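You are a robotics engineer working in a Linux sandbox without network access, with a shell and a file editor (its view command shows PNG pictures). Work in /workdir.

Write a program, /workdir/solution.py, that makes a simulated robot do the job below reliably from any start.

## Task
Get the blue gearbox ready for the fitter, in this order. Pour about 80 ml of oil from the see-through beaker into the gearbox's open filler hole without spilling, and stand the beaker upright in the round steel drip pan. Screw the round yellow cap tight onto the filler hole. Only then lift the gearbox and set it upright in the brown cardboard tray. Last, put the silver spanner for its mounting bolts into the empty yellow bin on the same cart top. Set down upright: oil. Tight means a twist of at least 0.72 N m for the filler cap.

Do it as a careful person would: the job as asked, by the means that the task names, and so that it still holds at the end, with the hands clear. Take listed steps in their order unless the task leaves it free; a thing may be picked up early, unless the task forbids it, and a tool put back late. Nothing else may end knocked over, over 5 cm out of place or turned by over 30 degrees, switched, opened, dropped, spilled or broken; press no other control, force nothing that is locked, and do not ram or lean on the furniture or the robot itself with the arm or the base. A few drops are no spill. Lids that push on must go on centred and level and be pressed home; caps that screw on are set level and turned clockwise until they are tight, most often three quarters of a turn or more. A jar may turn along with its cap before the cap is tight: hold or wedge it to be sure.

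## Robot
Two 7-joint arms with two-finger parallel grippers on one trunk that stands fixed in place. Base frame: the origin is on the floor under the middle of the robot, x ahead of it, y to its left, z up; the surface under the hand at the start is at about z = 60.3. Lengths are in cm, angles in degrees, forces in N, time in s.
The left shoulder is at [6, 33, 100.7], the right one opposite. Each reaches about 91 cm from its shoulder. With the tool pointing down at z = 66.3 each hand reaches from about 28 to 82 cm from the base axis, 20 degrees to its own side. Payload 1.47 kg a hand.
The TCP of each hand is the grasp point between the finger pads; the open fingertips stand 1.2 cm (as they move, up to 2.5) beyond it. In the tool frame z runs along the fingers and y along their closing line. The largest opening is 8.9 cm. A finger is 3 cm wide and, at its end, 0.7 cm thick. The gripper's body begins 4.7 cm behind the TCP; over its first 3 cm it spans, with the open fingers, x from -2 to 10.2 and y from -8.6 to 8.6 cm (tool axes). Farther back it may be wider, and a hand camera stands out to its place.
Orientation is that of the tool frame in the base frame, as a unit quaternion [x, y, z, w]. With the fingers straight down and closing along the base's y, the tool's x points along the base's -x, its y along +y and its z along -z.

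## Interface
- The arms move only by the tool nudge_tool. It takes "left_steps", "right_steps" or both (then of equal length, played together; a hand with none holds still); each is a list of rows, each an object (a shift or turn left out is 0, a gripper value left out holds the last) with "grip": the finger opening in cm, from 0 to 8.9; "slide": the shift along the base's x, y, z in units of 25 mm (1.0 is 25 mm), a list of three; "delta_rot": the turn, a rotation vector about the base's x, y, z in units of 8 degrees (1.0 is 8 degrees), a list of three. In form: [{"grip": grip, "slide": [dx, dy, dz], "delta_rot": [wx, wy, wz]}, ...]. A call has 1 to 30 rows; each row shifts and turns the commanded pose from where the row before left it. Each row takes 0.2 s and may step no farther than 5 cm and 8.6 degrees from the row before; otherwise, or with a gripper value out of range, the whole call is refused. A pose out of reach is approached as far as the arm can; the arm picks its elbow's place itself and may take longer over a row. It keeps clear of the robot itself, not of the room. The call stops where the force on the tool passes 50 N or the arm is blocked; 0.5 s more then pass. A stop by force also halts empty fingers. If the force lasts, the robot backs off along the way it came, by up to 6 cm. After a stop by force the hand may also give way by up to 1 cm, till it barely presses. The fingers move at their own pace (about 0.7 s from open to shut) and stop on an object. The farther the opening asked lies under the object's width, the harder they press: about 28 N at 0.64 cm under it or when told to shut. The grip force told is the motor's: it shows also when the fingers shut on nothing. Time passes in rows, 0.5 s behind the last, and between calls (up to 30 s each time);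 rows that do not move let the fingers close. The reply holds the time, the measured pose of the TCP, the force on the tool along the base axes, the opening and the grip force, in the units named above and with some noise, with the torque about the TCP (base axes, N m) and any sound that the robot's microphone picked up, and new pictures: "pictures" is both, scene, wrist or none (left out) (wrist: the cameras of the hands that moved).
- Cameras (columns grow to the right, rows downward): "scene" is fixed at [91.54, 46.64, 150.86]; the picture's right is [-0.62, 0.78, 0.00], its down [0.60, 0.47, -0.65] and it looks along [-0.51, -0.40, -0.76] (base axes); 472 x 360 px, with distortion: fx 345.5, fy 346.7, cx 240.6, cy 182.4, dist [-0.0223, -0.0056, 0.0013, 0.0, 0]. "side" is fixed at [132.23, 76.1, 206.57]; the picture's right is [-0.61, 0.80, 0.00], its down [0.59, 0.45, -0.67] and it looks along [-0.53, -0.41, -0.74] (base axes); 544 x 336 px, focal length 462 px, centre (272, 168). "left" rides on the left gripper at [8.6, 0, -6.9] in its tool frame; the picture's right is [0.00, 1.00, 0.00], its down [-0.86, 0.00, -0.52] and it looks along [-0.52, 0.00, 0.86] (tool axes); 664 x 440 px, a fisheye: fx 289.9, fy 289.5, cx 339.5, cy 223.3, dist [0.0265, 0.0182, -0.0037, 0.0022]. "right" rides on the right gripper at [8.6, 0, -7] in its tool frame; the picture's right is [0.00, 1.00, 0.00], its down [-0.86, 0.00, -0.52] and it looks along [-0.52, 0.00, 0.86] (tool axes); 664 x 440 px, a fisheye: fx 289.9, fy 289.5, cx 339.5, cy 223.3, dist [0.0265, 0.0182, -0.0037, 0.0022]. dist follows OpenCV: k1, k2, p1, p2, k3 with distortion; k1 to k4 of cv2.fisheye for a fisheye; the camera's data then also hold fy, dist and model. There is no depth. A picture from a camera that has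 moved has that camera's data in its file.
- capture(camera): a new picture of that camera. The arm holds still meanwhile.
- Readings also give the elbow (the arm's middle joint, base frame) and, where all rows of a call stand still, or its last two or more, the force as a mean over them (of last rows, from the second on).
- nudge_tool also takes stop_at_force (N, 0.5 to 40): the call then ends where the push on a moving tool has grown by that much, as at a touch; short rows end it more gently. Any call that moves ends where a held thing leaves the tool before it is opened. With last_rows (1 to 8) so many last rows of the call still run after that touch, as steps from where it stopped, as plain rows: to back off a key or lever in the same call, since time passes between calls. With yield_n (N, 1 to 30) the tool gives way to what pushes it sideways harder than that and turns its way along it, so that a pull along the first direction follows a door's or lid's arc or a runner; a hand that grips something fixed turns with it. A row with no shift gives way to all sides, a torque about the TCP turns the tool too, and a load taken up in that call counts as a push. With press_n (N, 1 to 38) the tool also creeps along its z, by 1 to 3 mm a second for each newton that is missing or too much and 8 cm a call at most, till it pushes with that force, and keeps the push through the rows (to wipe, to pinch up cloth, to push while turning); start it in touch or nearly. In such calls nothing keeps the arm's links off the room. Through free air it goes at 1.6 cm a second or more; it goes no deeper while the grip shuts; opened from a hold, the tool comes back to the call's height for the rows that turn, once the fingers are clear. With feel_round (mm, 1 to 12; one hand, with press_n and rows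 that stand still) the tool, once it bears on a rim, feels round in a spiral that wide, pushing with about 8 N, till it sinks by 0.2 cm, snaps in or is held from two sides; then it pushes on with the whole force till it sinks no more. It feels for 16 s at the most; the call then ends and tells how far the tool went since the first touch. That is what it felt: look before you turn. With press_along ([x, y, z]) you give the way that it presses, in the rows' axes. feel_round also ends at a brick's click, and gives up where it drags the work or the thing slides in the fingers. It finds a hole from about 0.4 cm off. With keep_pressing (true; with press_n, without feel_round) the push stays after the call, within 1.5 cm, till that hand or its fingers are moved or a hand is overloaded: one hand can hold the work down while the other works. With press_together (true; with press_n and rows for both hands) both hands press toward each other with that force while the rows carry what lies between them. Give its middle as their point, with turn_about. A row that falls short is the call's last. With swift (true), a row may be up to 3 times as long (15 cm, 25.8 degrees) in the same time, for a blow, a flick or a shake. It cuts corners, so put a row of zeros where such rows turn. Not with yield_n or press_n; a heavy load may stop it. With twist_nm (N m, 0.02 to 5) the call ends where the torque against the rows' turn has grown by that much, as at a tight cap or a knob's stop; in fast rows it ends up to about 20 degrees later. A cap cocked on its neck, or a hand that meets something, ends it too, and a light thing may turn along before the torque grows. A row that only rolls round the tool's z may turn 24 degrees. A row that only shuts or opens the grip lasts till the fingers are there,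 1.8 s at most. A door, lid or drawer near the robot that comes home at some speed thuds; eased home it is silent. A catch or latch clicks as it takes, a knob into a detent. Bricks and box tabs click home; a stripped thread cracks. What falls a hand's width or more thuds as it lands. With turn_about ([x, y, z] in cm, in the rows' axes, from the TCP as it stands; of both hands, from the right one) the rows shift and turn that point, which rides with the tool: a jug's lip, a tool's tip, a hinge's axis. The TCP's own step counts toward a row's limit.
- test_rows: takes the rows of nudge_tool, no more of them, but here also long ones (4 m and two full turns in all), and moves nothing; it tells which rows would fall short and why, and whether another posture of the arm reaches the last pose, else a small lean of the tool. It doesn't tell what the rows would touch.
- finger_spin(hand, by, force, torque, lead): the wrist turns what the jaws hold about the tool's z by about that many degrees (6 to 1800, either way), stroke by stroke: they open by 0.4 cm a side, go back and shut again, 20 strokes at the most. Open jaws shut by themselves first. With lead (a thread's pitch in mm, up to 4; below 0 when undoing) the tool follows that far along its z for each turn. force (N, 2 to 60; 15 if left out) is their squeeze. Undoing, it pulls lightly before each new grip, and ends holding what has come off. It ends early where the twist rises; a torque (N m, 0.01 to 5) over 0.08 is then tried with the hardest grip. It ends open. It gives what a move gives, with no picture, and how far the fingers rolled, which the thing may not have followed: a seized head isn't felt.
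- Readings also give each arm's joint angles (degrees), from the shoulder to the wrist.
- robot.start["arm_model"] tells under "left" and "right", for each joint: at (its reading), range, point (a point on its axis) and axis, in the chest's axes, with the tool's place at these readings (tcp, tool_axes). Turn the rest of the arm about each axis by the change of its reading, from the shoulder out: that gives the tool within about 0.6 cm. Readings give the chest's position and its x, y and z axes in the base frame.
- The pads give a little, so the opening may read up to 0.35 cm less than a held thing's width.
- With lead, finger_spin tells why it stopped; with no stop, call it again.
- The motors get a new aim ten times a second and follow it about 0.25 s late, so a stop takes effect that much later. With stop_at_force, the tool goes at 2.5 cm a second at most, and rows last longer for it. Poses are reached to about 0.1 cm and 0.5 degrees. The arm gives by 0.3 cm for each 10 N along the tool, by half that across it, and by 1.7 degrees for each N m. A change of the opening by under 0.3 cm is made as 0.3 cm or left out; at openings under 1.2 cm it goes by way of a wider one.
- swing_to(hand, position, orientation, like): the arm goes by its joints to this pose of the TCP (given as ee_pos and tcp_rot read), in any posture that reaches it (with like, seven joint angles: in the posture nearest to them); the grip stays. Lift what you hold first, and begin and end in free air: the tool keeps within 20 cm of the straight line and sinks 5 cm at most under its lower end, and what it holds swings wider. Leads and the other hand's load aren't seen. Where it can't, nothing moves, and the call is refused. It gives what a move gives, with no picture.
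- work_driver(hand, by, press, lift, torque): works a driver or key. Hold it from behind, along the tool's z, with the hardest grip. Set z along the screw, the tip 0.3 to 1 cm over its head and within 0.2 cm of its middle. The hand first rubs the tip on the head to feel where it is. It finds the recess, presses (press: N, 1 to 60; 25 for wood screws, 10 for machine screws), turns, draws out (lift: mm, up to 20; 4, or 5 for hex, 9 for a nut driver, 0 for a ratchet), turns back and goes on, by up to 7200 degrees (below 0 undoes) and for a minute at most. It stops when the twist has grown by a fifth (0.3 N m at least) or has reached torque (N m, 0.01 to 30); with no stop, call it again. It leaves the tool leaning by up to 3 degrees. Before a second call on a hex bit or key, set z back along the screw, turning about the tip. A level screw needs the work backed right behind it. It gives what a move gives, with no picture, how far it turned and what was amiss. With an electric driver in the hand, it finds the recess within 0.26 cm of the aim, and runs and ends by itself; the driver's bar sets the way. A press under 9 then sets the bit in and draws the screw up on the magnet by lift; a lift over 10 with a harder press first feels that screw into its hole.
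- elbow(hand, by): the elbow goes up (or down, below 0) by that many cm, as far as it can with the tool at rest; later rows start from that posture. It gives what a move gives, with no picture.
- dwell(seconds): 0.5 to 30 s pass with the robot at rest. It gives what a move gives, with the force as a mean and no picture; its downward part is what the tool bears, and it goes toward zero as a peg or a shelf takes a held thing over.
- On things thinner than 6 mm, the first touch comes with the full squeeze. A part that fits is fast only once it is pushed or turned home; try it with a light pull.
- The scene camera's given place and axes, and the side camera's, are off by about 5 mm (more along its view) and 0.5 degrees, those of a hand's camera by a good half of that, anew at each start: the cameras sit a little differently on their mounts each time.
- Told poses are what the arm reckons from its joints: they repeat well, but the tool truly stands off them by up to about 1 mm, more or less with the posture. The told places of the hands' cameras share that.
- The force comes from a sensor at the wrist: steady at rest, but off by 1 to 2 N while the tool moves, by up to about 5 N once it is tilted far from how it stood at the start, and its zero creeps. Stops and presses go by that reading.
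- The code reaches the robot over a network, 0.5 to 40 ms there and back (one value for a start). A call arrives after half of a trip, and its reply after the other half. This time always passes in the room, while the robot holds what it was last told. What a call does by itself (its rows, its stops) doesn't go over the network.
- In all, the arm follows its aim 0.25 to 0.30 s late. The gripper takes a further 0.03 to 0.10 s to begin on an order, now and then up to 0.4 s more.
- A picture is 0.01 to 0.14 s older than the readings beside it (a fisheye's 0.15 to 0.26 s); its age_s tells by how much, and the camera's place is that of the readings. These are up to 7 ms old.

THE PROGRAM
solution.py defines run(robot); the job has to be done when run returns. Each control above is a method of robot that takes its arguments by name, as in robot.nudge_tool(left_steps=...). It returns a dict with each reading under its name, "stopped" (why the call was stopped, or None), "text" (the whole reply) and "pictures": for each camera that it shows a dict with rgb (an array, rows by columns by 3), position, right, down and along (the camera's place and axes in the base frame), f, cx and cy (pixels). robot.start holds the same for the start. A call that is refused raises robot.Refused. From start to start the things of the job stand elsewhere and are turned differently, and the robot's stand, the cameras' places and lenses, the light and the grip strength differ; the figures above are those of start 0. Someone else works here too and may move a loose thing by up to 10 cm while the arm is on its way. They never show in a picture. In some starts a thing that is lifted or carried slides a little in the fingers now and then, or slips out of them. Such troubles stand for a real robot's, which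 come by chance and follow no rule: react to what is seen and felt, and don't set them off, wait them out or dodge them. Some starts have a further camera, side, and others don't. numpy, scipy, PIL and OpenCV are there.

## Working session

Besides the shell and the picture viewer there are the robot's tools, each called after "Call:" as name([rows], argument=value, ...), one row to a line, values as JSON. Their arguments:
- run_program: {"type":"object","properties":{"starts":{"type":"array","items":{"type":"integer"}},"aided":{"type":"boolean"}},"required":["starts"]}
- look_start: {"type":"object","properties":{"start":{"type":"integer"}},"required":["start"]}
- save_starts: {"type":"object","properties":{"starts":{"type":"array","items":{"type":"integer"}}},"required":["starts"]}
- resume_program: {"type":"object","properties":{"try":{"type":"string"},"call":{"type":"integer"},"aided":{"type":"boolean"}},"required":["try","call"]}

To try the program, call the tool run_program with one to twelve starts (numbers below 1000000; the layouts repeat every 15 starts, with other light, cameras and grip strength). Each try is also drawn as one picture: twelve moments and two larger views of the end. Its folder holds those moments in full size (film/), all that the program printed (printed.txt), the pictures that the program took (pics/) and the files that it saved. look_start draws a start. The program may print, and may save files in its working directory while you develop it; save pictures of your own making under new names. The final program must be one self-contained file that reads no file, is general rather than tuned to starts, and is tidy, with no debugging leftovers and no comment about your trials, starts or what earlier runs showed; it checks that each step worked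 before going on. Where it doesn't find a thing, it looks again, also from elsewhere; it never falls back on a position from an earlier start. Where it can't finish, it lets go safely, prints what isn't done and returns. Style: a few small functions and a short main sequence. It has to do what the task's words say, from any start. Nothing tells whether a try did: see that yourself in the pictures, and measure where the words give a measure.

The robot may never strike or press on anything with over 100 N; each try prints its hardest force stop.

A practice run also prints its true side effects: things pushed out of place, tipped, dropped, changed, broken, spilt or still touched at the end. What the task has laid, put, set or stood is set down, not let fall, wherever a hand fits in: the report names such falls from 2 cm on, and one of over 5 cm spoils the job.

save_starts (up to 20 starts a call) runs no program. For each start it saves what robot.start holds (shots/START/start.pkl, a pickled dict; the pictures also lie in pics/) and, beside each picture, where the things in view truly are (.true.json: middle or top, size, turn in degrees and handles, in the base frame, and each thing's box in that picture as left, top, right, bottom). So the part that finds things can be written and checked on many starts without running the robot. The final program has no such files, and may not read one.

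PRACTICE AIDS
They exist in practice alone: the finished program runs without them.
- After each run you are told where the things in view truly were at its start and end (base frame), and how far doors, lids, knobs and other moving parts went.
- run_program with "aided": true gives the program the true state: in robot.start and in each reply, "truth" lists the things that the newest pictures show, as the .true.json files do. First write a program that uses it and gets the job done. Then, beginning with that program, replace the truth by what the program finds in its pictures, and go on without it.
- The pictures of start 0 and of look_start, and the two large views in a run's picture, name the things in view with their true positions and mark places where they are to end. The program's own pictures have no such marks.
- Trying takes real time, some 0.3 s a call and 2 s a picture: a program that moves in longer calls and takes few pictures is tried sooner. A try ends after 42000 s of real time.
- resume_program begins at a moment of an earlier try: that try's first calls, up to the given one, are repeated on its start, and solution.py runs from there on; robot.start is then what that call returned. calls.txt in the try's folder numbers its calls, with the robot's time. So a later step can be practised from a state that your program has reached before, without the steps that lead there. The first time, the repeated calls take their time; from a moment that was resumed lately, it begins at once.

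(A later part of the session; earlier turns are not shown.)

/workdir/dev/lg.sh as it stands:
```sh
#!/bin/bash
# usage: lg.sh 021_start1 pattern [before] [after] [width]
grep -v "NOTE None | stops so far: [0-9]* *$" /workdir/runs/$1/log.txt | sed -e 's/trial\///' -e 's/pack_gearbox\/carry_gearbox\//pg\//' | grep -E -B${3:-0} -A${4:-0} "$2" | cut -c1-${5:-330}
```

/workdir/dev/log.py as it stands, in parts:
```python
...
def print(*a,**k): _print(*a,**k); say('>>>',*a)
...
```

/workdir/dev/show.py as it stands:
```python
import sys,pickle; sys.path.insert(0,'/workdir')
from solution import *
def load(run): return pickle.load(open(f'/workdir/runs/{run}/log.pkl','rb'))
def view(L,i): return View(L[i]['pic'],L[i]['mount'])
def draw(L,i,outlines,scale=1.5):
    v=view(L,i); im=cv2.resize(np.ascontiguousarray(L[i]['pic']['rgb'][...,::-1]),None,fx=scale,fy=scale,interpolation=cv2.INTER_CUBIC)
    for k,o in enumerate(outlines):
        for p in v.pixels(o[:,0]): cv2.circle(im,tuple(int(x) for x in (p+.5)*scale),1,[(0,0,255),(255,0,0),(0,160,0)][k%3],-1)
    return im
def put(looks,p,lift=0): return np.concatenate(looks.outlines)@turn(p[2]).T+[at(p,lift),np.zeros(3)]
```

View /workdir/runs/034_start31/film.png

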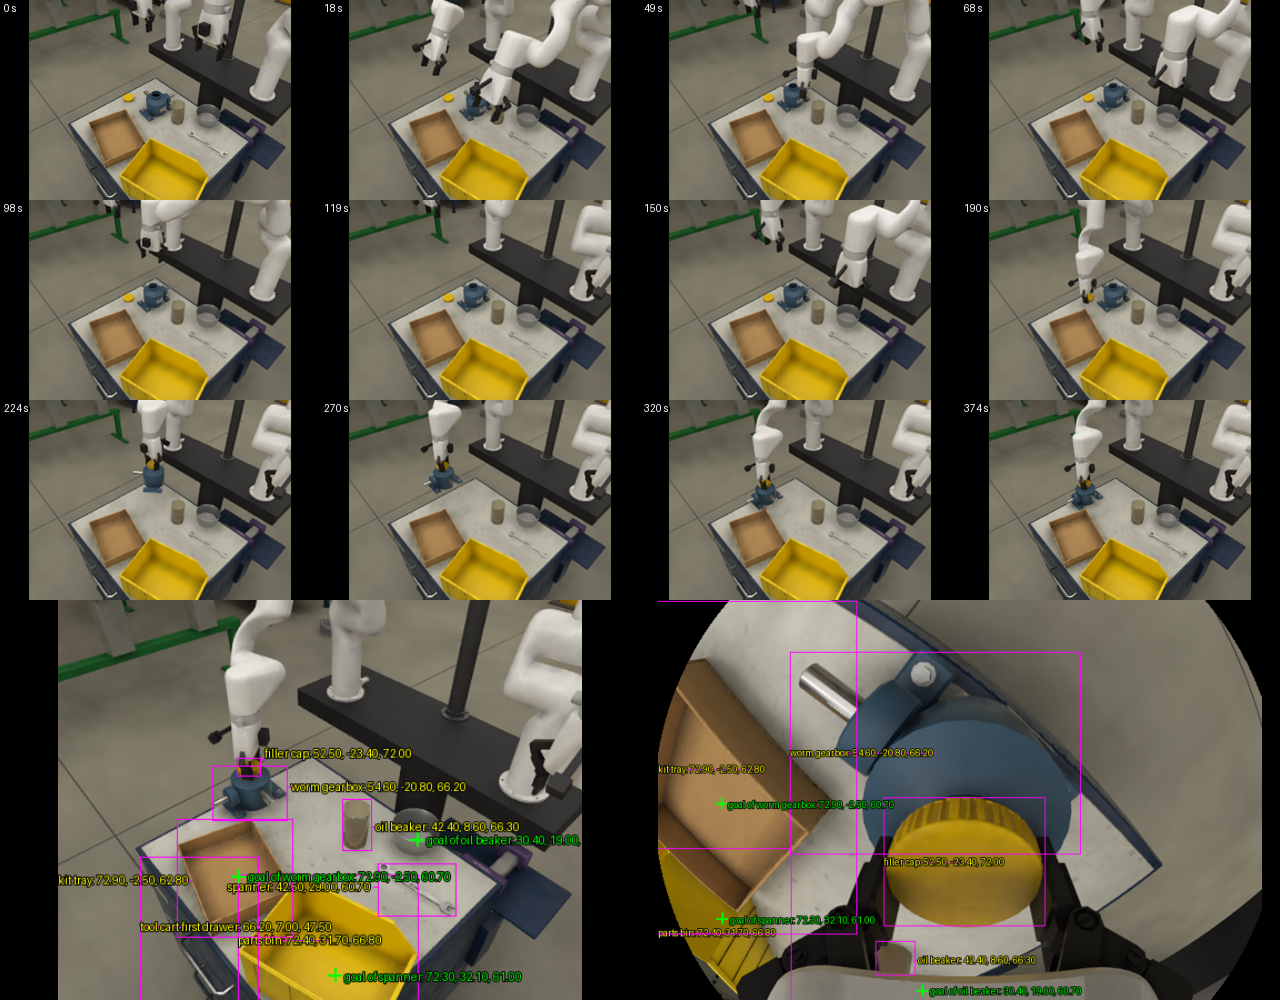

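```bash
cd /workdir; for r in runs/02[1-8]_* runs/034_*; do f=$r/log.txt; [ -f $f ] || continue; a=$(grep -m1 "FIND_HELD_CAP" $f | cut -c17-); b=$(grep -m1 "set_cap_on/touch_down" $f | sed -e 's/.*| //' -e 's/ q\[.*//'); c=$(grep -m1 -E "REFINE gearbox fit_cap.*z77" $f | sed -e 's/.*err//'); d=$(grep -E "^#.* fit_cap  \| R2[0-9]" $f | tail -1 | sed -e 's/.*| //' -e 's/ F.*//'); [ -n "$b" ] && echo "${r#runs/} $a $b $c $d"; done | cut -c1-220
```

```text
021_start0  [-0.06 -0.01  0.75] R15 [29.6 -5.7 73.5 186.2 0.1 -0.0] F[0.2 -0.4 0.8] T[0.03 0.04 -0.01] w6.32 g27.4  
021_start1  [ 0.17 -0.05  0.59] R15 [45.4 -4.9 73.4 175.6 0.2 0.0] F[0.3 0.1 0.2] T[0.0 0.07 -0.01] w6.31 g27.8  
021_start10  [ 0.08 -0.1   0.61] R15 [45.3 -12.1 74.3 165.1 0.0 -0.1] F[-1.2 -0.2 2.1] T[0.02 0.04 0.01] w6.33 g24.4  
021_start12  [ 0.1  -0.02  0.65] R15 [42.2 -21.7 73.5 160.3 0.4 -0.1] F[-0.3 -0.2 0.3] T[-0.04 -0.03 -0.01] w6.32 g27.8  
021_start13  [-0.05  0.04  0.62] R15 [33.6 -4.4 73.5 187.9 0.1 0.2] F[0.1 -0.3 0.3] T[0.02 0.08 0.02] w6.37 g27.5  
021_start14  [-0.1   0.05  0.64] R15 [35.5 -9.5 73.4 183.3 0.1 -0.0] F[-0.8 1.3 0.2] T[-0.11 -0.03 -0.01] w6.39 g27.7  
021_start2  [-0.09 -0.03  0.57] R15 [36.2 -12.0 73.4 178.6 -0.3 -0.1] F[0.7 0.7 0.2] T[-0.17 0.03 0.0] w6.32 g27.7  
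021_start3  [-0.01 -0.02  0.59] R15 [36.3 2.6 73.5 188.9 0.2 -0.0] F[0.0 -0.1 -0.4] T[0.03 0.01 0.0] w6.36 g26.0  
021_start5  [0.09 0.01 0.57] R15 [50.2 -3.5 74.4 169.6 -0.1 -0.2] F[0.0 -0.1 0.4] T[0.03 -0.02 0.0] w6.39 g27.9  
021_start6  [-0.14 -0.01  0.64] R15 [55.3 -4.2 73.5 174.5 -0.1 0.1] F[0.4 -0.2 0.5] T[-0.03 0.07 0.01] w6.33 g26.4  
021_start7  [0.07 0.01 0.64] R15 [35.2 -4.0 73.5 180.9 -0.2 0.1] F[0.1 -0.4 0.5] T[0.0 0.0 0.01] w6.4 g28.0  
021_start9  [ 0.02 -0.01  0.6 ] R15 [46.2 -3.8 73.5 173.9 0.5 0.6] F[1.0 3.1 -4.7] T[-0.29 0.03 0.01] w6.36 g27.2  
027_start30  [-0.01 -0.04  0.67] R15 [29.7 -5.8 73.4 186.2 0.2 -0.0] F[-0.2 0.1 -0.8] T[0.05 0.02 0.01] w6.34 g27.7  [-0.03 -0.05  0.06] share 0.58 R29 [29.8 -5.8 73.1 128.0 -0.2 0.2]
027_start31  [0.01 0.05 0.6 ] R15 [45.3 -4.9 73.6 175.9 0.1 -0.1] F[0.2 0.1 0.3] T[-0.02 0.04 0.0] w6.32 g27.1  [-0.08  0.08  0.65] share 0.70 R29 [45.4 -4.9 73.1 104.0 0.0 0.3]
027_start32  [-0.04 -0.05  0.62] R15 [36.2 -11.9 73.4 178.1 -0.3 -0.1] F[-0.9 -1.8 1.4] T[0.35 -0.1 0.02] w6.4 g28.4  [-0.02 -0.15  0.14] share 0.59 R29 [36.2 -12.1 73.2 121.0 -0.1 0.4]
027_start33  [-0.07  0.06  0.63] R15 [36.2 2.6 73.4 189.1 -0.1 -0.1] F[-0.1 -0.2 0.3] T[0.01 0.01 0.0] w6.36 g27.7  [ 0.12 -0.01  0.02] share 0.64 R29 [36.2 2.7 73.0 130.1 0.0 0.3]
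027_start34  [-0.06  0.01  0.61] R15 [27.5 -6.4 73.4 190.4 -0.0 -0.1] F[-0.3 -0.1 -0.2] T[-0.08 0.02 0.0] w6.37 g27.8  [ 0.12  0.   -1.5 ] share 0.54 R29 [27.7 -6.4 73.2 133.3 -0.3 0.1]
027_start35  [-0.05  0.    0.65] R15 [50.0 -3.5 73.4 169.7 -0.1 -0.0] F[-1.1 -0.4 -0.6] T[0.05 -0.15 0.0] w6.37 g26.1  [-0.    0.12 -0.34] share 0.63 R29 [50.2 -3.5 73.2 111.6 0.1 0.5]
027_start36  [-0.05  0.07  0.64] R15 [48.3 -6.8 73.5 176.8 -0.1 -0.1] F[0.0 0.4 -0.2] T[-0.03 -0.01 -0.01] w6.35 g27.7  [-0.15  0.13  1.99] share 0.61 R29 [48.4 -6.8 73.1 119.3 0.0 0.4]
027_start37  [0.   0.03 0.67] R15 [35.2 -4.0 73.5 188.4 0.6 -0.0] F[0.1 -0.7 0.4] T[0.02 0.11 0.0] w6.35 g27.5  [-0.09  0.05 -1.37] share 0.58 R29 [35.2 -3.9 73.1 129.5 -0.0 0.1]
027_start38  [-0.02 -0.05  0.75] R15 [39.9 -19.6 73.5 161.2 0.0 -0.1] F[-0.5 -0.1 0.4] T[-0.01 -0.02 0.01] w6.31 g24.3  [-0.01 -0.15 -1.71] share 0.56 R29 [40.0 -19.8 73.1 103.3 0.2 -0.4]
027_start39  [-0.12 -0.01  0.59] R15 [46.2 -3.9 73.4 173.3 0.0 -0.1] F[0.3 0.9 0.3] T[-0.24 -0.11 0.03] w6.33 g25.4  [-0.05 -0.03  0.01] share 0.61 R29 [46.3 -3.9 73.0 115.8 -0.0 0.3]
027_start40  [ 0.15 -0.04  0.59] R15 [37.8 -10.8 74.4 175.8 -0.2 -0.0] F[0.4 -0.1 -0.3] T[0.03 0.05 0.0] w6.34 g24.7  [ 0.04 -0.04 -0.5 ] share 0.68 R29 [37.7 -10.9 73.1 119.0 0.1 0.1]
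027_start41  [0.25 0.09 0.53] R15 [36.2 -15.9 74.3 170.8 0.1 0.2] F[-0.4 0.3 -0.1] T[-0.05 -0.03 0.02] w6.4 g27.8  [ 0.12  0.02 -0.99] share 0.59 R29 [35.9 -15.8 73.1 113.7 -0.1 0.1]
028_start42  [0.11 0.03 0.62] R15 [42.3 -21.8 73.4 160.2 -0.0 0.2] F[-0.7 2.9 0.4] T[-0.22 -0.02 -0.02] w6.33 g27.8  [-0.14 -0.02  1.1 ] share 0.62 R29 [42.2 -21.7 73.0 105.0 -0.1 -0.1]
028_start43  [-0.07  0.01  0.66] R15 [33.7 -4.3 74.3 188.5 -0.0 0.0] F[0.0 0.5 0.1] T[-0.06 0.07 -0.01] w6.35 g27.9  [ 0.05 -0.07  0.09] share 0.65 R29 [33.8 -4.2 73.2 131.4 -0.3 0.0]
028_start44  [ 0.01 -0.03  0.63] R15 [35.7 -9.6 73.4 183.2 0.1 -0.0] F[1.4 -1.9 0.9] T[0.06 0.1 -0.01] w6.32 g26.4  [-0.18 -0.12  0.42] share 0.60 R29 [35.6 -9.5 73.1 127.4 -0.1 -0.1]
028_start46  [ 0.17 -0.04  0.58] R15 [45.5 -4.8 74.3 176.4 -0.0 0.0] F[0.2 -0.1 0.4] T[0.05 0.07 0.0] w6.33 g25.8  [-0.17 -0.03  1.32] share 0.60 R29 [45.0 -4.9 73.1 114.0 -0.0 1.1]
028_start47  [ 0.2  -0.08  0.47] R15 [36.4 -12.1 74.2 177.8 0.1 -0.3] F[0.8 0.2 0.8] T[-0.01 0.1 -0.01] w6.39 g27.9  [ 0.   -0.24 -0.03] share 0.58 R29 [36.2 -12.2 73.1 121.0 -0.3 0.2]
028_start48  [-0.1   0.    0.63] R15 [36.1 2.7 73.5 189.2 -0.3 0.1] F[-0.1 -0.1 0.1] T[0.04 -0.02 0.0] w6.36 g27.8  [  0.07  -0.07 179.94] share 0.56 R29 [36.2 2.6 73.0 116.2 -0.0 0.5]
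028_start49  [0.01 0.02 0.64] R15 [27.5 -6.3 73.4 190.6 0.3 -0.0] F[-0.1 -0.1 0.5] T[-0.02 -0.01 0.0] w6.33 g27.1  [ 0.08 -0.01 -1.47] share 0.53 R29 [27.6 -6.4 73.0 132.5 0.1 0.3]
028_start50  [-0.03 -0.06  0.64] R15 [49.9 -3.5 73.5 169.6 -0.1 0.1] F[0.3 0.2 -0.1] T[-0.05 0.07 0.01] w6.39 g25.4  [-0.05  0.14 -0.37] share 0.67 R29 [50.1 -3.5 73.1 114.7 0.0 -0.3]
028_start52  [-0.17 -0.01  0.66] R15 [35.1 -4.0 73.4 190.9 -0.2 0.3] F[0.2 -0.1 0.2] T[0.07 0.01 -0.01] w6.36 g28.2  [-0.07 -0.    1.16] share 0.67 R29 [35.2 -4.0 73.1 133.8 0.1 0.0]
028_start53  [-0.1   0.01  0.73] R15 [40.1 -19.6 74.4 161.5 0.1 -0.2] F[0.3 -0.3 0.0] T[0.04 0.04 0.0] w6.36 g27.6  [ 0.15 -0.15 -1.58] share 0.62 R29 [40.1 -19.8 73.0 103.4 0.2 -0.3]
028_start54  [0.01 0.01 0.66] R15 [42.8 -8.1 73.4 173.3 -0.1 0.1] F[-0.3 -0.9 0.1] T[0.14 -0.02 0.0] w6.4 g27.2  [-0.19  0.06  0.36] share 0.56 R29 [42.8 -8.1 73.1 115.3 0.2 -0.0]
028_start55  [-0.02  0.01  0.61] R15 [37.6 -10.8 73.4 175.6 -0.0 0.1] F[-0.3 0.0 0.4] T[-0.1 0.07 0.02] w6.37 g27.6  [ 0.06  0.03 -0.07] share 0.70 R29 [37.7 -10.8 73.2 120.0 -0.3 0.2]
034_start30  [-0.05 -0.05  0.7 ] R15 [35.1 1.6 73.4 186.5 0.1 0.1] F[-0.3 0.0 0.0] T[0.02 0.0 0.0] w6.34 g27.9  [-0.05 -0.13  0.47] share 0.64 R29 [35.2 1.6 73.2 131.1 -0.2 -0.1]
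034_start31  [0.01 0.06 0.69] R15 [42.2 -11.2 73.1 176.1 0.1 -1.6] F[3.1 -0.9 -6.9] T[0.83 -0.07 0.01] w6.36 g27.8  [-0.14  0.07  1.34] share 0.66 
034_start33  [-0.11  0.04  0.71] R15 [36.1 2.7 73.5 189.2 0.1 -0.0] F[0.6 0.6 -0.6] T[-0.1 -0.03 0.02] w6.36 g28.1  [ 0.12 -0.    0.06] share 0.64 R29 [36.3 2.7 73.0 132.0 -0.2 0.1]
034_start34  [0.09 0.03 0.57] R15 [27.6 -6.4 73.4 191.5 -0.0 0.0] F[-0.6 1.4 -0.2] T[-0.15 0.01 -0.01] w6.33 g28.1  [ 0.1   0.02 -0.81] share 0.60 R29 [27.6 -6.4 73.1 133.8 -0.3 -0.1]
034_start35  [ 0.1  -0.03  0.57] R15 [50.2 -3.5 74.3 169.4 -0.0 0.0] F[-0.9 -0.3 0.7] T[0.02 -0.09 0.02] w6.41 g28.1  [ 0.01  0.12 -0.44] share 0.64 R29 [50.2 -3.6 73.1 111.6 0.1 0.9]
034_start37  [-0.03  0.04  0.72] R15 [35.3 -3.9 74.3 188.8 0.0 0.1] F[-0.2 0.1 -0.2] T[-0.01 -0.03 0.0] w6.35 g28.0  [-0.1   0.04 -1.11] share 0.62 R29 [35.2 -4.0 73.1 131.5 0.1 0.2]
034_start38  [ 0.05 -0.06  0.69] R15 [40.0 -19.6 73.4 162.9 0.1 0.2] F[-0.6 -0.3 0.4] T[0.02 -0.07 0.01] w6.31 g23.9  [-0.   -0.11 -0.29] share 0.55 R29 [40.0 -19.7 73.1 104.2 -0.1 -0.2]
034_start41  [0.07 0.02 0.59] R15 [35.9 -15.8 73.4 179.1 0.1 -0.1] F[-1.6 -2.5 1.0] T[0.05 -0.01 0.0] w6.37 g27.2  [0.1  0.02 7.13] share 0.50 R29 [35.9 -15.9 72.9 122.4 0.5 -0.2]
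034_start42  [0.14 0.1  0.57] R15 [42.3 -21.9 74.3 160.1 -0.1 -0.0] F[0.2 0.0 -0.2] T[0.01 0.02 0.0] w6.33 g27.7  [-0.12  0.01  1.06] share 0.56 R29 [42.1 -21.8 73.1 101.8 0.0 0.2]
```

```bash
cd /workdir; dev/lg.sh 034_start39 "fit_cap|>>> Could not screw|TRUTH|FIND cap|NOTE" 0 0 250 | grep -v "^--" | head -40; cat > /tmp/s.py <<'EOF'
import sys; sys.path.insert(0,'/workdir/dev')
from show import *
L=load('034_start39')
k=[i for i,l in enumerate(L) if 'survey' in l['who']][-8:]
for i in k: print(i,L[i]['raw'].get('cap'))
ims=[draw(L,i,[],1.0) for i in k[1::2]]
cv2.imwrite('/workdir/v/a.png',np.vstack([np.hstack(ims[:2]),np.hstack(ims[2:])]))
EOF
python3 /tmp/s.py
```

```text
  FIND cap survey/find v3 z92 err [ 0.45 -0.3   0.  ] sure 2.25 next 1.19 (1.2s)
  FIND cap survey/find v17 z92 err [0.18 0.04 0.  ] sure 2.26 next 1.18 (1.4s)
#60 t114 r7 fit_cap/set_cap_on/approach/travel  | R12 [52.1 -22.9 86.3 0.1 -0.5 0.1] F[-0.1 0.1 0.2] T[-0.01 -0.02 0.0] w8.88 g0.0 q[15 9 -3 125 1 47 12]
  FIND cap fit_cap/set_cap_on/approach/relocate/find v18 z86 err [ 0.15 -0.02  0.  ] sure 2.24 next 0.40 (0.2s)
#63 t122 r12 fit_cap/set_cap_on/approach  | R19 [52.1 -23.0 72.5 -0.3 -0.0 0.0] F[-0.1 0.0 0.0] T[-0.01 -0.01 0.01] w8.88 g0.2 q[14 26 -2 128 2 26 11]
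  REFINE cap fit_cap/set_cap_on/approach/in_place/refine v19 z73 err [ 0.1  -0.02  0.  ] share 0.76
#66 t125 r6 fit_cap/set_cap_on/approach  | R7 [52.0 -23.0 67.5 -3.1 0.2 -0.1] F[0.0 0.0 0.1] T[-0.01 0.0 0.01] w8.88 g0.1 q[15 34 -2 126 3 19 13]
  REFINE cap fit_cap/set_cap_on/approach/in_place/refine v20 z68 err [ 0.1  -0.04  0.  ] share 0.78
#69 t129 r5 fit_cap/set_cap_on/approach  | R7 [52.0 -23.1 62.5 -2.1 0.1 -0.2] F[0.1 -0.1 0.0] T[0.01 0.0 0.0] w8.88 g0.0 q[14 43 -1 123 3 14 12]
  REFINE cap fit_cap/set_cap_on/approach/in_place/refine v21 z63 err [ 0.05 -0.03  0.  ] share 0.80
#72 t131 r2 fit_cap/set_cap_on/approach  | R3 [51.9 -23.0 62.4 -3.4 -0.1 0.2] F[-0.3 0.1 0.1] T[-0.02 -0.04 0.01] w8.88 g0.1 q[14 43 -1 123 4 14 13]
#73 t134 r7 fit_cap/set_cap_on/take_up/grip  | R1 [51.9 -23.0 62.4 -3.4 -0.1 0.2] F[0.0 0.1 0.2] T[-0.01 0.0 0.01] w6.39 g28.2 q[14 43 -1 123 4 14 13]
#74 t135 r4 fit_cap/set_cap_on/take_up  | R4 [52.0 -23.0 64.4 -3.4 -0.1 0.2] F[-0.2 -0.1 0.2] T[0.01 -0.02 0.0] w6.39 g27.5 q[14 40 -1 125 4 16 13]
#75 t138 r7 fit_cap/set_cap_on/approach/travel/rise  | R8 [51.9 -23.0 86.4 -3.4 -0.1 0.2] F[0.0 -0.1 0.0] T[0.0 -0.01 0.0] w6.33 g26.7 q[15 8 -3 126 1 47 15]
#76 t140 r6 fit_cap/set_cap_on/approach/travel  | R18 [50.8 -19.2 86.3 31.9 -0.1 0.0] F[-0.2 0.1 0.3] T[-0.01 -0.02 0.0] w0.0 g7.5 q[15 8 2 126 0 47 -14]
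   NOTE stopped in row 8 (right hand): the held thing left the tool; the commanded pose is now the measured one | heard: thud stopped in row 8 (right hand): the held thing left the tool; the commanded pose is now the measured one
>>> Could not screw the cap on: a move was stopped: stopped in row 8 (right hand): the held thing left the tool; the commanded pose is now the measured one
  FIND cap survey/find v25 z92 err [28.08 57.36  0.  ] sure 1.19 next 1.16 (1.5s)
  FIND cap survey/find v27 z87 err [28.25 57.41  0.  ] sure 1.18 next 1.13 (2.0s)
  FIND cap survey/find v29 z87 err [-1.25 -0.14  0.  ] sure 1.07 next 1.06 (3.0s)
>>> Could not screw the cap on: not found: cap
  FIND cap survey/find v33 z92 err [27.95 57.31  0.  ] sure 1.21 next 1.11 (1.5s)
  FIND cap survey/find v35 z87 err [-2.32 26.99  0.  ] sure 1.15 next 1.14 (2.0s)
  FIND cap survey/find v37 z87 err [-2.35 26.95  0.  ] sure 1.13 next 1.09 (2.6s)
>>> Could not screw the cap on: not found: cap
  FIND cap survey/find v41 z92 err [28.   57.39  0.  ] sure 1.23 next 1.14 (1.2s)
  FIND cap survey/find v43 z87 err [-2.35 27.01  0.  ] sure 1.19 next 1.11 (2.2s)
  FIND cap survey/find v45 z87 err [-2.38 26.92  0.  ] sure 1.12 next 1.05 (2.6s)
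>>> Could not screw the cap on: not found: cap
  FIND cap survey/find v49 z92 err [27.93 57.39  0.  ] sure 1.20 next 1.13 (1.6s)
  FIND cap survey/find v51 z87 err [-2.35 27.02  0.  ] sure 1.20 next 1.15 (2.2s)
  FIND cap survey/find v53 z87 err [-2.35 26.95  0.  ] sure 1.11 next 1.09 (3.0s)
>>> Could not screw the cap on: not found: cap
  FIND cap survey/find v57 z92 err [-2.35 27.03  0.  ] sure 1.23 next 1.22 (1.5s)
  FIND cap survey/find v59 z87 err [-2.34 27.02  0.  ] sure 1.22 next 1.08 (2.3s)
  FIND cap survey/find v61 z87 err [-2.35 26.96  0.  ] sure 1.16 next 1.13 (2.8s)
>>> Could not screw the cap on: not found: cap
  FIND cap survey/find v65 z92 err [28.94 56.42  0.  ] sure 1.21 next 1.11 (1.4s)
  FIND cap survey/find v67 z87 err [-2.39 27.01  0.  ] sure 1.19 next 1.06 (1.8s)
  FIND cap survey/find v69 z87 err [-1.2  -0.15  0.  ] sure 1.12 next 1.11 (2.6s)
70 {'name': 'filler cap', 'centre': [49.8, -12.5, 63.5], 'size': [6.4, 6.4, 1.6], 'yaw': 98.0, 'tilt': 90, 'foot_top_z': [58.9, 68.0]}
71 {'name': 'filler cap', 'centre': [49.8, -12.5, 63.5], 'size': [6.4, 6.4, 1.6], 'yaw': 98.0, 'tilt': 90, 'foot_top_z': [58.9, 68.0]}
72 {'name': 'filler cap', 'centre': [49.8, -12.5, 63.5], 'size': [6.4, 6.4, 1.6], 'yaw': 98.0, 'tilt': 90, 'foot_top_z': [58.9, 68.0]}
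73 {'name': 'filler cap', 'centre': [49.8, -12.5, 63.5], 'size': [6.4, 6.4, 1.6], 'yaw': 98.0, 'tilt': 90, 'foot_top_z': [58.9, 68.0]}
74 {'name': 'filler cap', 'centre': [49.8, -12.5, 63.5], 'size': [6.4, 6.4, 1.6], 'yaw': 98.0, 'tilt': 90, 'foot_top_z': [58.9, 68.0]}
75 {'name': 'filler cap', 'centre': [49.8, -12.5, 63.5], 'size': [6.4, 6.4, 1.6], 'yaw': 98.0, 'tilt': 90, 'foot_top_z': [58.9, 68.0]}
76 {'name': 'filler cap', 'centre': [49.8, -12.5, 63.5], 'size': [6.4, 6.4, 1.6], 'yaw': 98.0, 'tilt': 90, 'foot_top_z': [58.9, 68.0]}
77 {'name': 'filler cap', 'centre': [49.8, -12.5, 63.5], 'size': [6.4, 6.4, 1.6], 'yaw': 98.0, 'tilt': 90, 'foot_top_z': [58.9, 68.0]}
```

View /workdir/runs/034_start39/film.png

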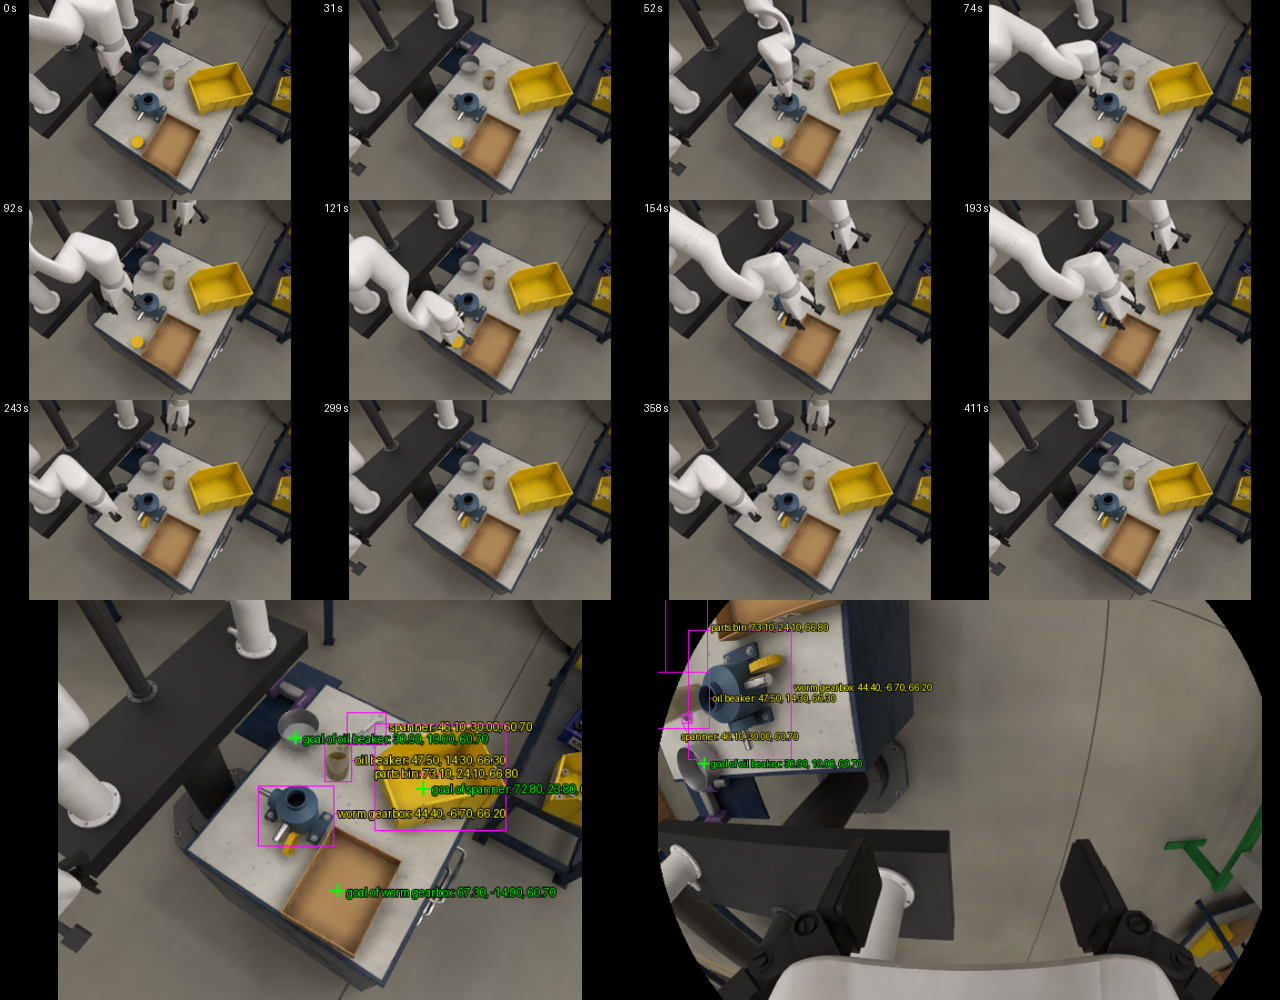

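```bash
cd /workdir; for r in runs/02[1-8]_* runs/034_*; do f=$r/log.txt; [ -f $f ] || continue; grep -B1 -E "NOTE.*held thing left" $f | grep "^#" | awk -v r=${r#runs/} '{print r, $2, $4, $7,$8,$9}' | head -3; grep -E ">>> Could not.*(slid|slipped)" $f | sed -e "s/^/${r#runs/} /" | head -2; done; dev/lg.sh 034_start30 "pg/|PLAN_CARRY|TRUTH" 0 0 300 | grep -v "^--" | grep -v "REFINE\|FIND" | head -40
```

```text
021_start0 t522 trial/stow_spanner/take_up [42.0 22.1 64.8
021_start10 t548 trial/stow_spanner/take_up/rise [54.7 25.7 75.6
021_start9 t434 trial/stow_spanner/travel [67.3 25.0 86.3
025_start0 t148 stow_spanner/move_spanner/take_up [43.2 22.8 64.8
025_start0 t224 stow_spanner/move_spanner/take_up [43.4 22.9 64.8
025_start0 t303 stow_spanner/move_spanner/take_up/rise [43.6 22.7 86.3
025_start11 t76 stow_spanner/move_spanner/take_up/rise [45.8 21.0 81.6
025_start11 t155 stow_spanner/move_spanner/travel [61.0 24.4 86.3
025_start6 t75 stow_spanner/move_spanner/take_up/rise [52.4 13.4 79.6
026_start24 t79 stow_spanner/move_spanner [46.4 29.9 78.6
027_start33 t592 stow_spanner/move_spanner [47.4 36.6 78.5
027_start39 t598 stow_spanner/move_spanner [70.6 24.4 78.4
027_start40 t742 pack_gearbox/carry_gearbox/haul/move [41.2 -4.6 73.1
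027_start40 t955 stow_spanner/move_spanner [65.4 18.4 78.4
027_start40 >>> Could not pour the oil and stand the beaker in the pan: the beaker has slid in the hand
028_start46 t377 pack_gearbox/carry_gearbox/return_to/move [50.5 -4.3 79.5
028_start48 >>> Could not screw the cap on: the cap has slipped out
028_start49 t731 stow_spanner/move_spanner [46.0 29.2 77.1
028_start49 t813 stow_spanner/move_spanner/set_down [71.9 28.2 72.1
028_start52 t445 pack_gearbox/carry_gearbox/haul/move [44.0 -0.8 73.3
028_start54 t409 pack_gearbox/carry_gearbox/haul/move [31.6 -8.7 73.4
034_start37 t451 pack_gearbox/carry_gearbox/haul/grip [60.8 -8.9 79.6
034_start38 t369 pack_gearbox/carry_gearbox/rescue/move [55.8 -13.5 79.6
034_start39 t140 fit_cap/set_cap_on/approach/travel [50.8 -19.2 86.3
   TRUTH gearbox [  29.84   -5.75 -124.  ] -> [  35.24    1.75 -124.  ] z 66.2
```

```bash
cd /workdir; dev/lg.sh 034_start30 "TRUTH" 14 4 260 | grep -v "FIT"; dev/lg.sh 034_start30 "tighten_cap" 0 0 330 | grep "^#" | tail -22
```

```text
#4 t10 r3 survey/swing swing_to | R0 [47.0 -19.0 95.0 -0.0 0.0 -0.3] F[0.3 0.1 -0.3] T[-0.01 0.05 -0.01] w8.9 g0.0 q[17 -6 2 126 0 60 19]
#9 t15 r5 survey  | L7 [64.1 21.9 92.0 0.1 28.2 -0.1] F[0.2 0.1 -0.1] T[-0.02 0.03 -0.01] w8.9 g0.0 q[11 11 0 122 -16 19 25] | R7 [63.9 -14.0 92.0 0.1 27.9 0.2] F[0.1 -0.1 -0.1] T[0.02 0.02 0.01] w8.9 g0.1 q[19 15 0 116 -22 24 37]
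  FIND tray survey/find v3 z92 err [0.29 0.27 0.35] sure 2.19 next 1.21 (0.8s)
  FIND pan survey/find v3 z92 err [-0.07  0.02  0.  ] sure 1.45 next 0.67 (1.5s)
  FIND cap survey/find v3 z92 err [0.29 0.07 0.  ] sure 2.20 next 1.12 (1.4s)
  FIND spanner survey/find v3 z92 err [0.39 0.34 0.36] sure 2.17 next 1.74 (0.8s)
  FIND bin survey/find v3 z92 err [0.48 0.17 0.18] sure 2.30 next 1.40 (1.5s)
  FIND beaker survey/find v3 z92 err [0.21 0.08 0.  ] sure 1.43 next 0.81 (1.7s)
  FIND gearbox survey/find v3 z92 err [0.25 0.09 0.19] sure 2.10 next 0.91 (3.3s)
#14 t32 r30 survey  | L16 [38.0 50.1 100.0 -0.0 0.0 0.0] F[0.4 -0.2 -0.2] T[0.04 0.07 -0.01] w8.9 g0.1 q[-9 -23 -17 133 -7 69 -22] | R16 [38.0 -50.0 100.0 0.2 0.5 -0.0] F[-0.1 0.1 -0.3] T[-0.01 -0.01 -0.01] w8.9 g0.2 q[-1 -24 -23 133 -10 69 -19]
#15 t36 r9 calibrate_cameras  | L17 [34.0 22.1 95.1 -84.0 -0.4 0.3] F[0.5 0.3 -0.2] T[-0.04 0.08 -0.01] w8.9 g0.0 q[24 -33 -2 150 -2 64 -61]
#16 t40 r8 calibrate_cameras  | L17 [30.1 -5.8 90.1 -168.3 -0.2 -0.1] F[0.3 -0.2 -0.4] T[0.02 0.06 -0.01] w8.9 g0.1 q[49 2 10 126 -1 52 -110]
  FIND gearbox calibrate_cameras/relocate/find v4 z90 err [-0.22 -0.19  0.33] sure 2.38 next 0.80 (0.5s)
#19 t43 r4 calibrate_cameras  | L5 [29.6 -5.9 78.1 -168.7 0.1 0.1] F[0.3 -0.4 -0.3] T[0.04 0.06 -0.01] w8.9 g0.1 q[49 16 10 132 -5 32 -106]
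   TRUTH gearbox [  29.84   -5.75 -124.  ] -> [  35.24    1.75 -124.  ] z 66.2
#22 t48 r22 calibrate_cameras  | L20 [30.5 0.4 78.1 -68.7 0.1 -0.2] F[0.3 -0.6 0.2] T[0.09 0.05 0.01] w8.9 g0.1 q[59 9 -6 142 2 29 -17]
#25 t53 r18 calibrate_cameras  | L16 [29.6 -5.9 78.0 11.1 -0.2 0.1] F[0.2 -0.2 -0.3] T[0.02 0.04 0.0] w8.9 g0.0 q[74 16 -15 132 8 33 64]
#28 t57 r9 calibrate_cameras  | L9 [22.8 -4.3 90.0 51.2 -0.1 0.2] F[0.0 0.2 -0.5] T[-0.03 0.02 -0.01] w8.9 g0.1 q[81 -7 -15 136 -2 51 118]
#31 t61 r16 calibrate_cameras/park/swing swing_to | L0 [38.0 50.1 100.0 0.2 -0.2 0.0] F[0.3 -0.3 -0.4] T[0.04 0.06 -0.02] w8.9 g0.0 q[-27 -22 -1 133 -1 69 -27]
#169 t308 r11 tighten_cap/approach  | L7 [35.1 1.6 73.2 97.2 0.1 -0.3] F[0.2 -0.5 -0.3] T[0.07 0.05 0.0] w8.0 g0.1 q[10 25 34 136 -32 27 168] | R7 [29.1 -8.6 66.8 57.1 29.9 29.7] F[0.5 -0.4 -0.1] T[0.05 0.06 0.04] w4.96 g0.1 q[78 38 -44 152 115 64 -117]
#174 t311 r4 tighten_cap/approach  | L3 [35.1 1.7 73.2 96.2 0.3 -0.0] F[0.4 -0.6 -0.2] T[0.09 0.07 -0.01] w8.0 g0.0 q[12 24 32 136 -30 26 165] | R3 [28.8 -8.6 66.9 56.4 30.0 30.2] F[0.2 0.0 -0.1] T[0.0 0.03 0.02] w4.96 g0.1 q[78 38 -43 152 115 64 -117]
#175 t312 r4 tighten_cap/grip  | R1 [28.9 -8.7 66.8 55.8 29.7 30.2] F[1.8 -2.1 -0.2] T[-0.08 0.08 -0.2] w1.79 g27.6 q[78 38 -43 152 116 64 -117]
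#176 t314 r4 tighten_cap/grip  | L1 [35.1 1.6 73.2 96.2 -0.1 0.3] F[0.0 -0.4 0.0] T[0.07 0.05 0.0] w6.4 g28.2 q[12 24 32 136 -29 26 164]
#177 t315 r4 tighten_cap  | L3 [35.0 1.6 73.2 94.3 0.0 0.3] F[-0.1 -0.5 -0.4] T[0.06 0.08 0.36] w6.4 g27.7 q[11 24 33 136 -29 26 163]
#178 t316 r4 tighten_cap  | L3 [35.0 1.6 73.2 93.5 0.0 0.3] F[-0.2 -0.7 -0.4] T[0.09 0.06 0.4] w6.4 g27.4 q[11 24 33 136 -30 26 162]
#179 t317 r4 tighten_cap  | L3 [35.0 1.7 73.2 92.3 0.0 0.3] F[-0.3 -0.5 -0.4] T[0.08 0.08 0.47] w6.4 g27.4 q[11 24 33 136 -30 26 161]
#180 t318 r3 tighten_cap  | L3 [35.0 1.7 73.2 91.8 0.0 0.3] F[-0.1 -0.9 -0.4] T[0.08 0.06 0.5] w6.4 g28.0 q[11 24 33 136 -30 26 160]
#181 t319 r4 tighten_cap  | L3 [35.0 1.7 73.2 90.6 0.0 0.3] F[-0.1 -1.0 -0.6] T[0.12 0.11 0.56] w6.4 g27.8 q[11 24 33 136 -30 26 159]
#182 t320 r4 tighten_cap  | L3 [35.0 1.7 73.2 89.7 -0.0 0.3] F[0.0 -1.1 -0.4] T[0.09 0.1 0.61] w6.4 g27.7 q[10 24 34 136 -30 27 158]
#183 t322 r4 tighten_cap  | L3 [35.0 1.7 73.2 88.8 -0.0 0.5] F[0.0 -0.6 -0.4] T[0.09 0.16 0.65] w6.4 g27.6 q[10 24 34 136 -30 27 157]
#184 t323 r4 tighten_cap  | L3 [35.0 1.7 73.2 88.1 0.2 0.5] F[1.2 -1.0 -0.3] T[0.14 0.5 0.69] w6.4 g27.4 q[10 25 34 136 -30 27 157]
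#185 t324 r5 tighten_cap  | L3 [35.1 1.7 73.2 87.0 -0.0 0.6] F[1.1 -0.9 0.0] T[0.24 0.33 0.73] w6.4 g27.9 q[10 25 34 136 -30 27 156]
#186 t325 r4 tighten_cap  | L3 [35.1 1.7 73.2 86.1 -0.0 0.6] F[1.6 -1.6 -0.3] T[0.23 0.39 0.77] w6.4 g27.3 q[10 25 34 136 -30 27 155]
#187 t326 r4 tighten_cap  | L3 [35.1 1.7 73.2 84.9 0.1 0.8] F[1.5 -1.1 0.1] T[0.11 0.49 0.83] w6.4 g28.7 q[9 25 34 136 -30 27 154]
#188 t327 r4 tighten_cap  | L3 [35.1 1.7 73.2 84.4 0.2 0.7] F[1.6 -0.7 0.3] T[0.09 0.5 0.82] w6.4 g28.0 q[9 25 34 136 -30 28 153]
#189 t328 r4 tighten_cap  | L3 [35.1 1.7 73.2 83.4 0.2 1.1] F[1.6 -1.6 0.3] T[0.25 0.47 0.87] w6.4 g28.1 q[9 25 35 136 -30 28 152]
#190 t330 r4 tighten_cap  | L3 [35.1 1.7 73.2 82.5 0.2 1.2] F[2.3 -0.9 0.7] T[0.21 0.72 0.94] w6.4 g28.2 q[9 25 35 135 -30 28 151]
#191 t331 r3 tighten_cap/grip  | L1 [35.1 1.7 73.2 80.6 0.1 0.3] F[0.4 -0.8 0.0] T[0.12 0.07 0.0] w8.0 g0.1 q[9 25 35 136 -32 27 150]
#192 t332 r6 tighten_cap/grip  | R1 [28.9 -8.6 66.8 56.3 30.3 30.1] F[0.2 -0.2 -0.5] T[0.07 0.04 0.02] w4.96 g0.1 q[78 38 -43 152 116 64 -117]
#193 t333 r7 tighten_cap/rise  | L5 [35.1 1.7 86.3 80.6 0.1 0.3] F[0.4 -0.3 -0.3] T[0.06 0.08 -0.01] w8.0 g0.1 q[-3 1 50 135 -1 45 129]
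#194 t336 r8 tighten_cap/rise  | R7 [28.9 -8.6 86.4 56.0 29.8 30.1] F[0.7 0.4 -0.4] T[0.0 0.08 0.06] w4.96 g0.1 q[68 -29 -39 167 48 27 -59]
```

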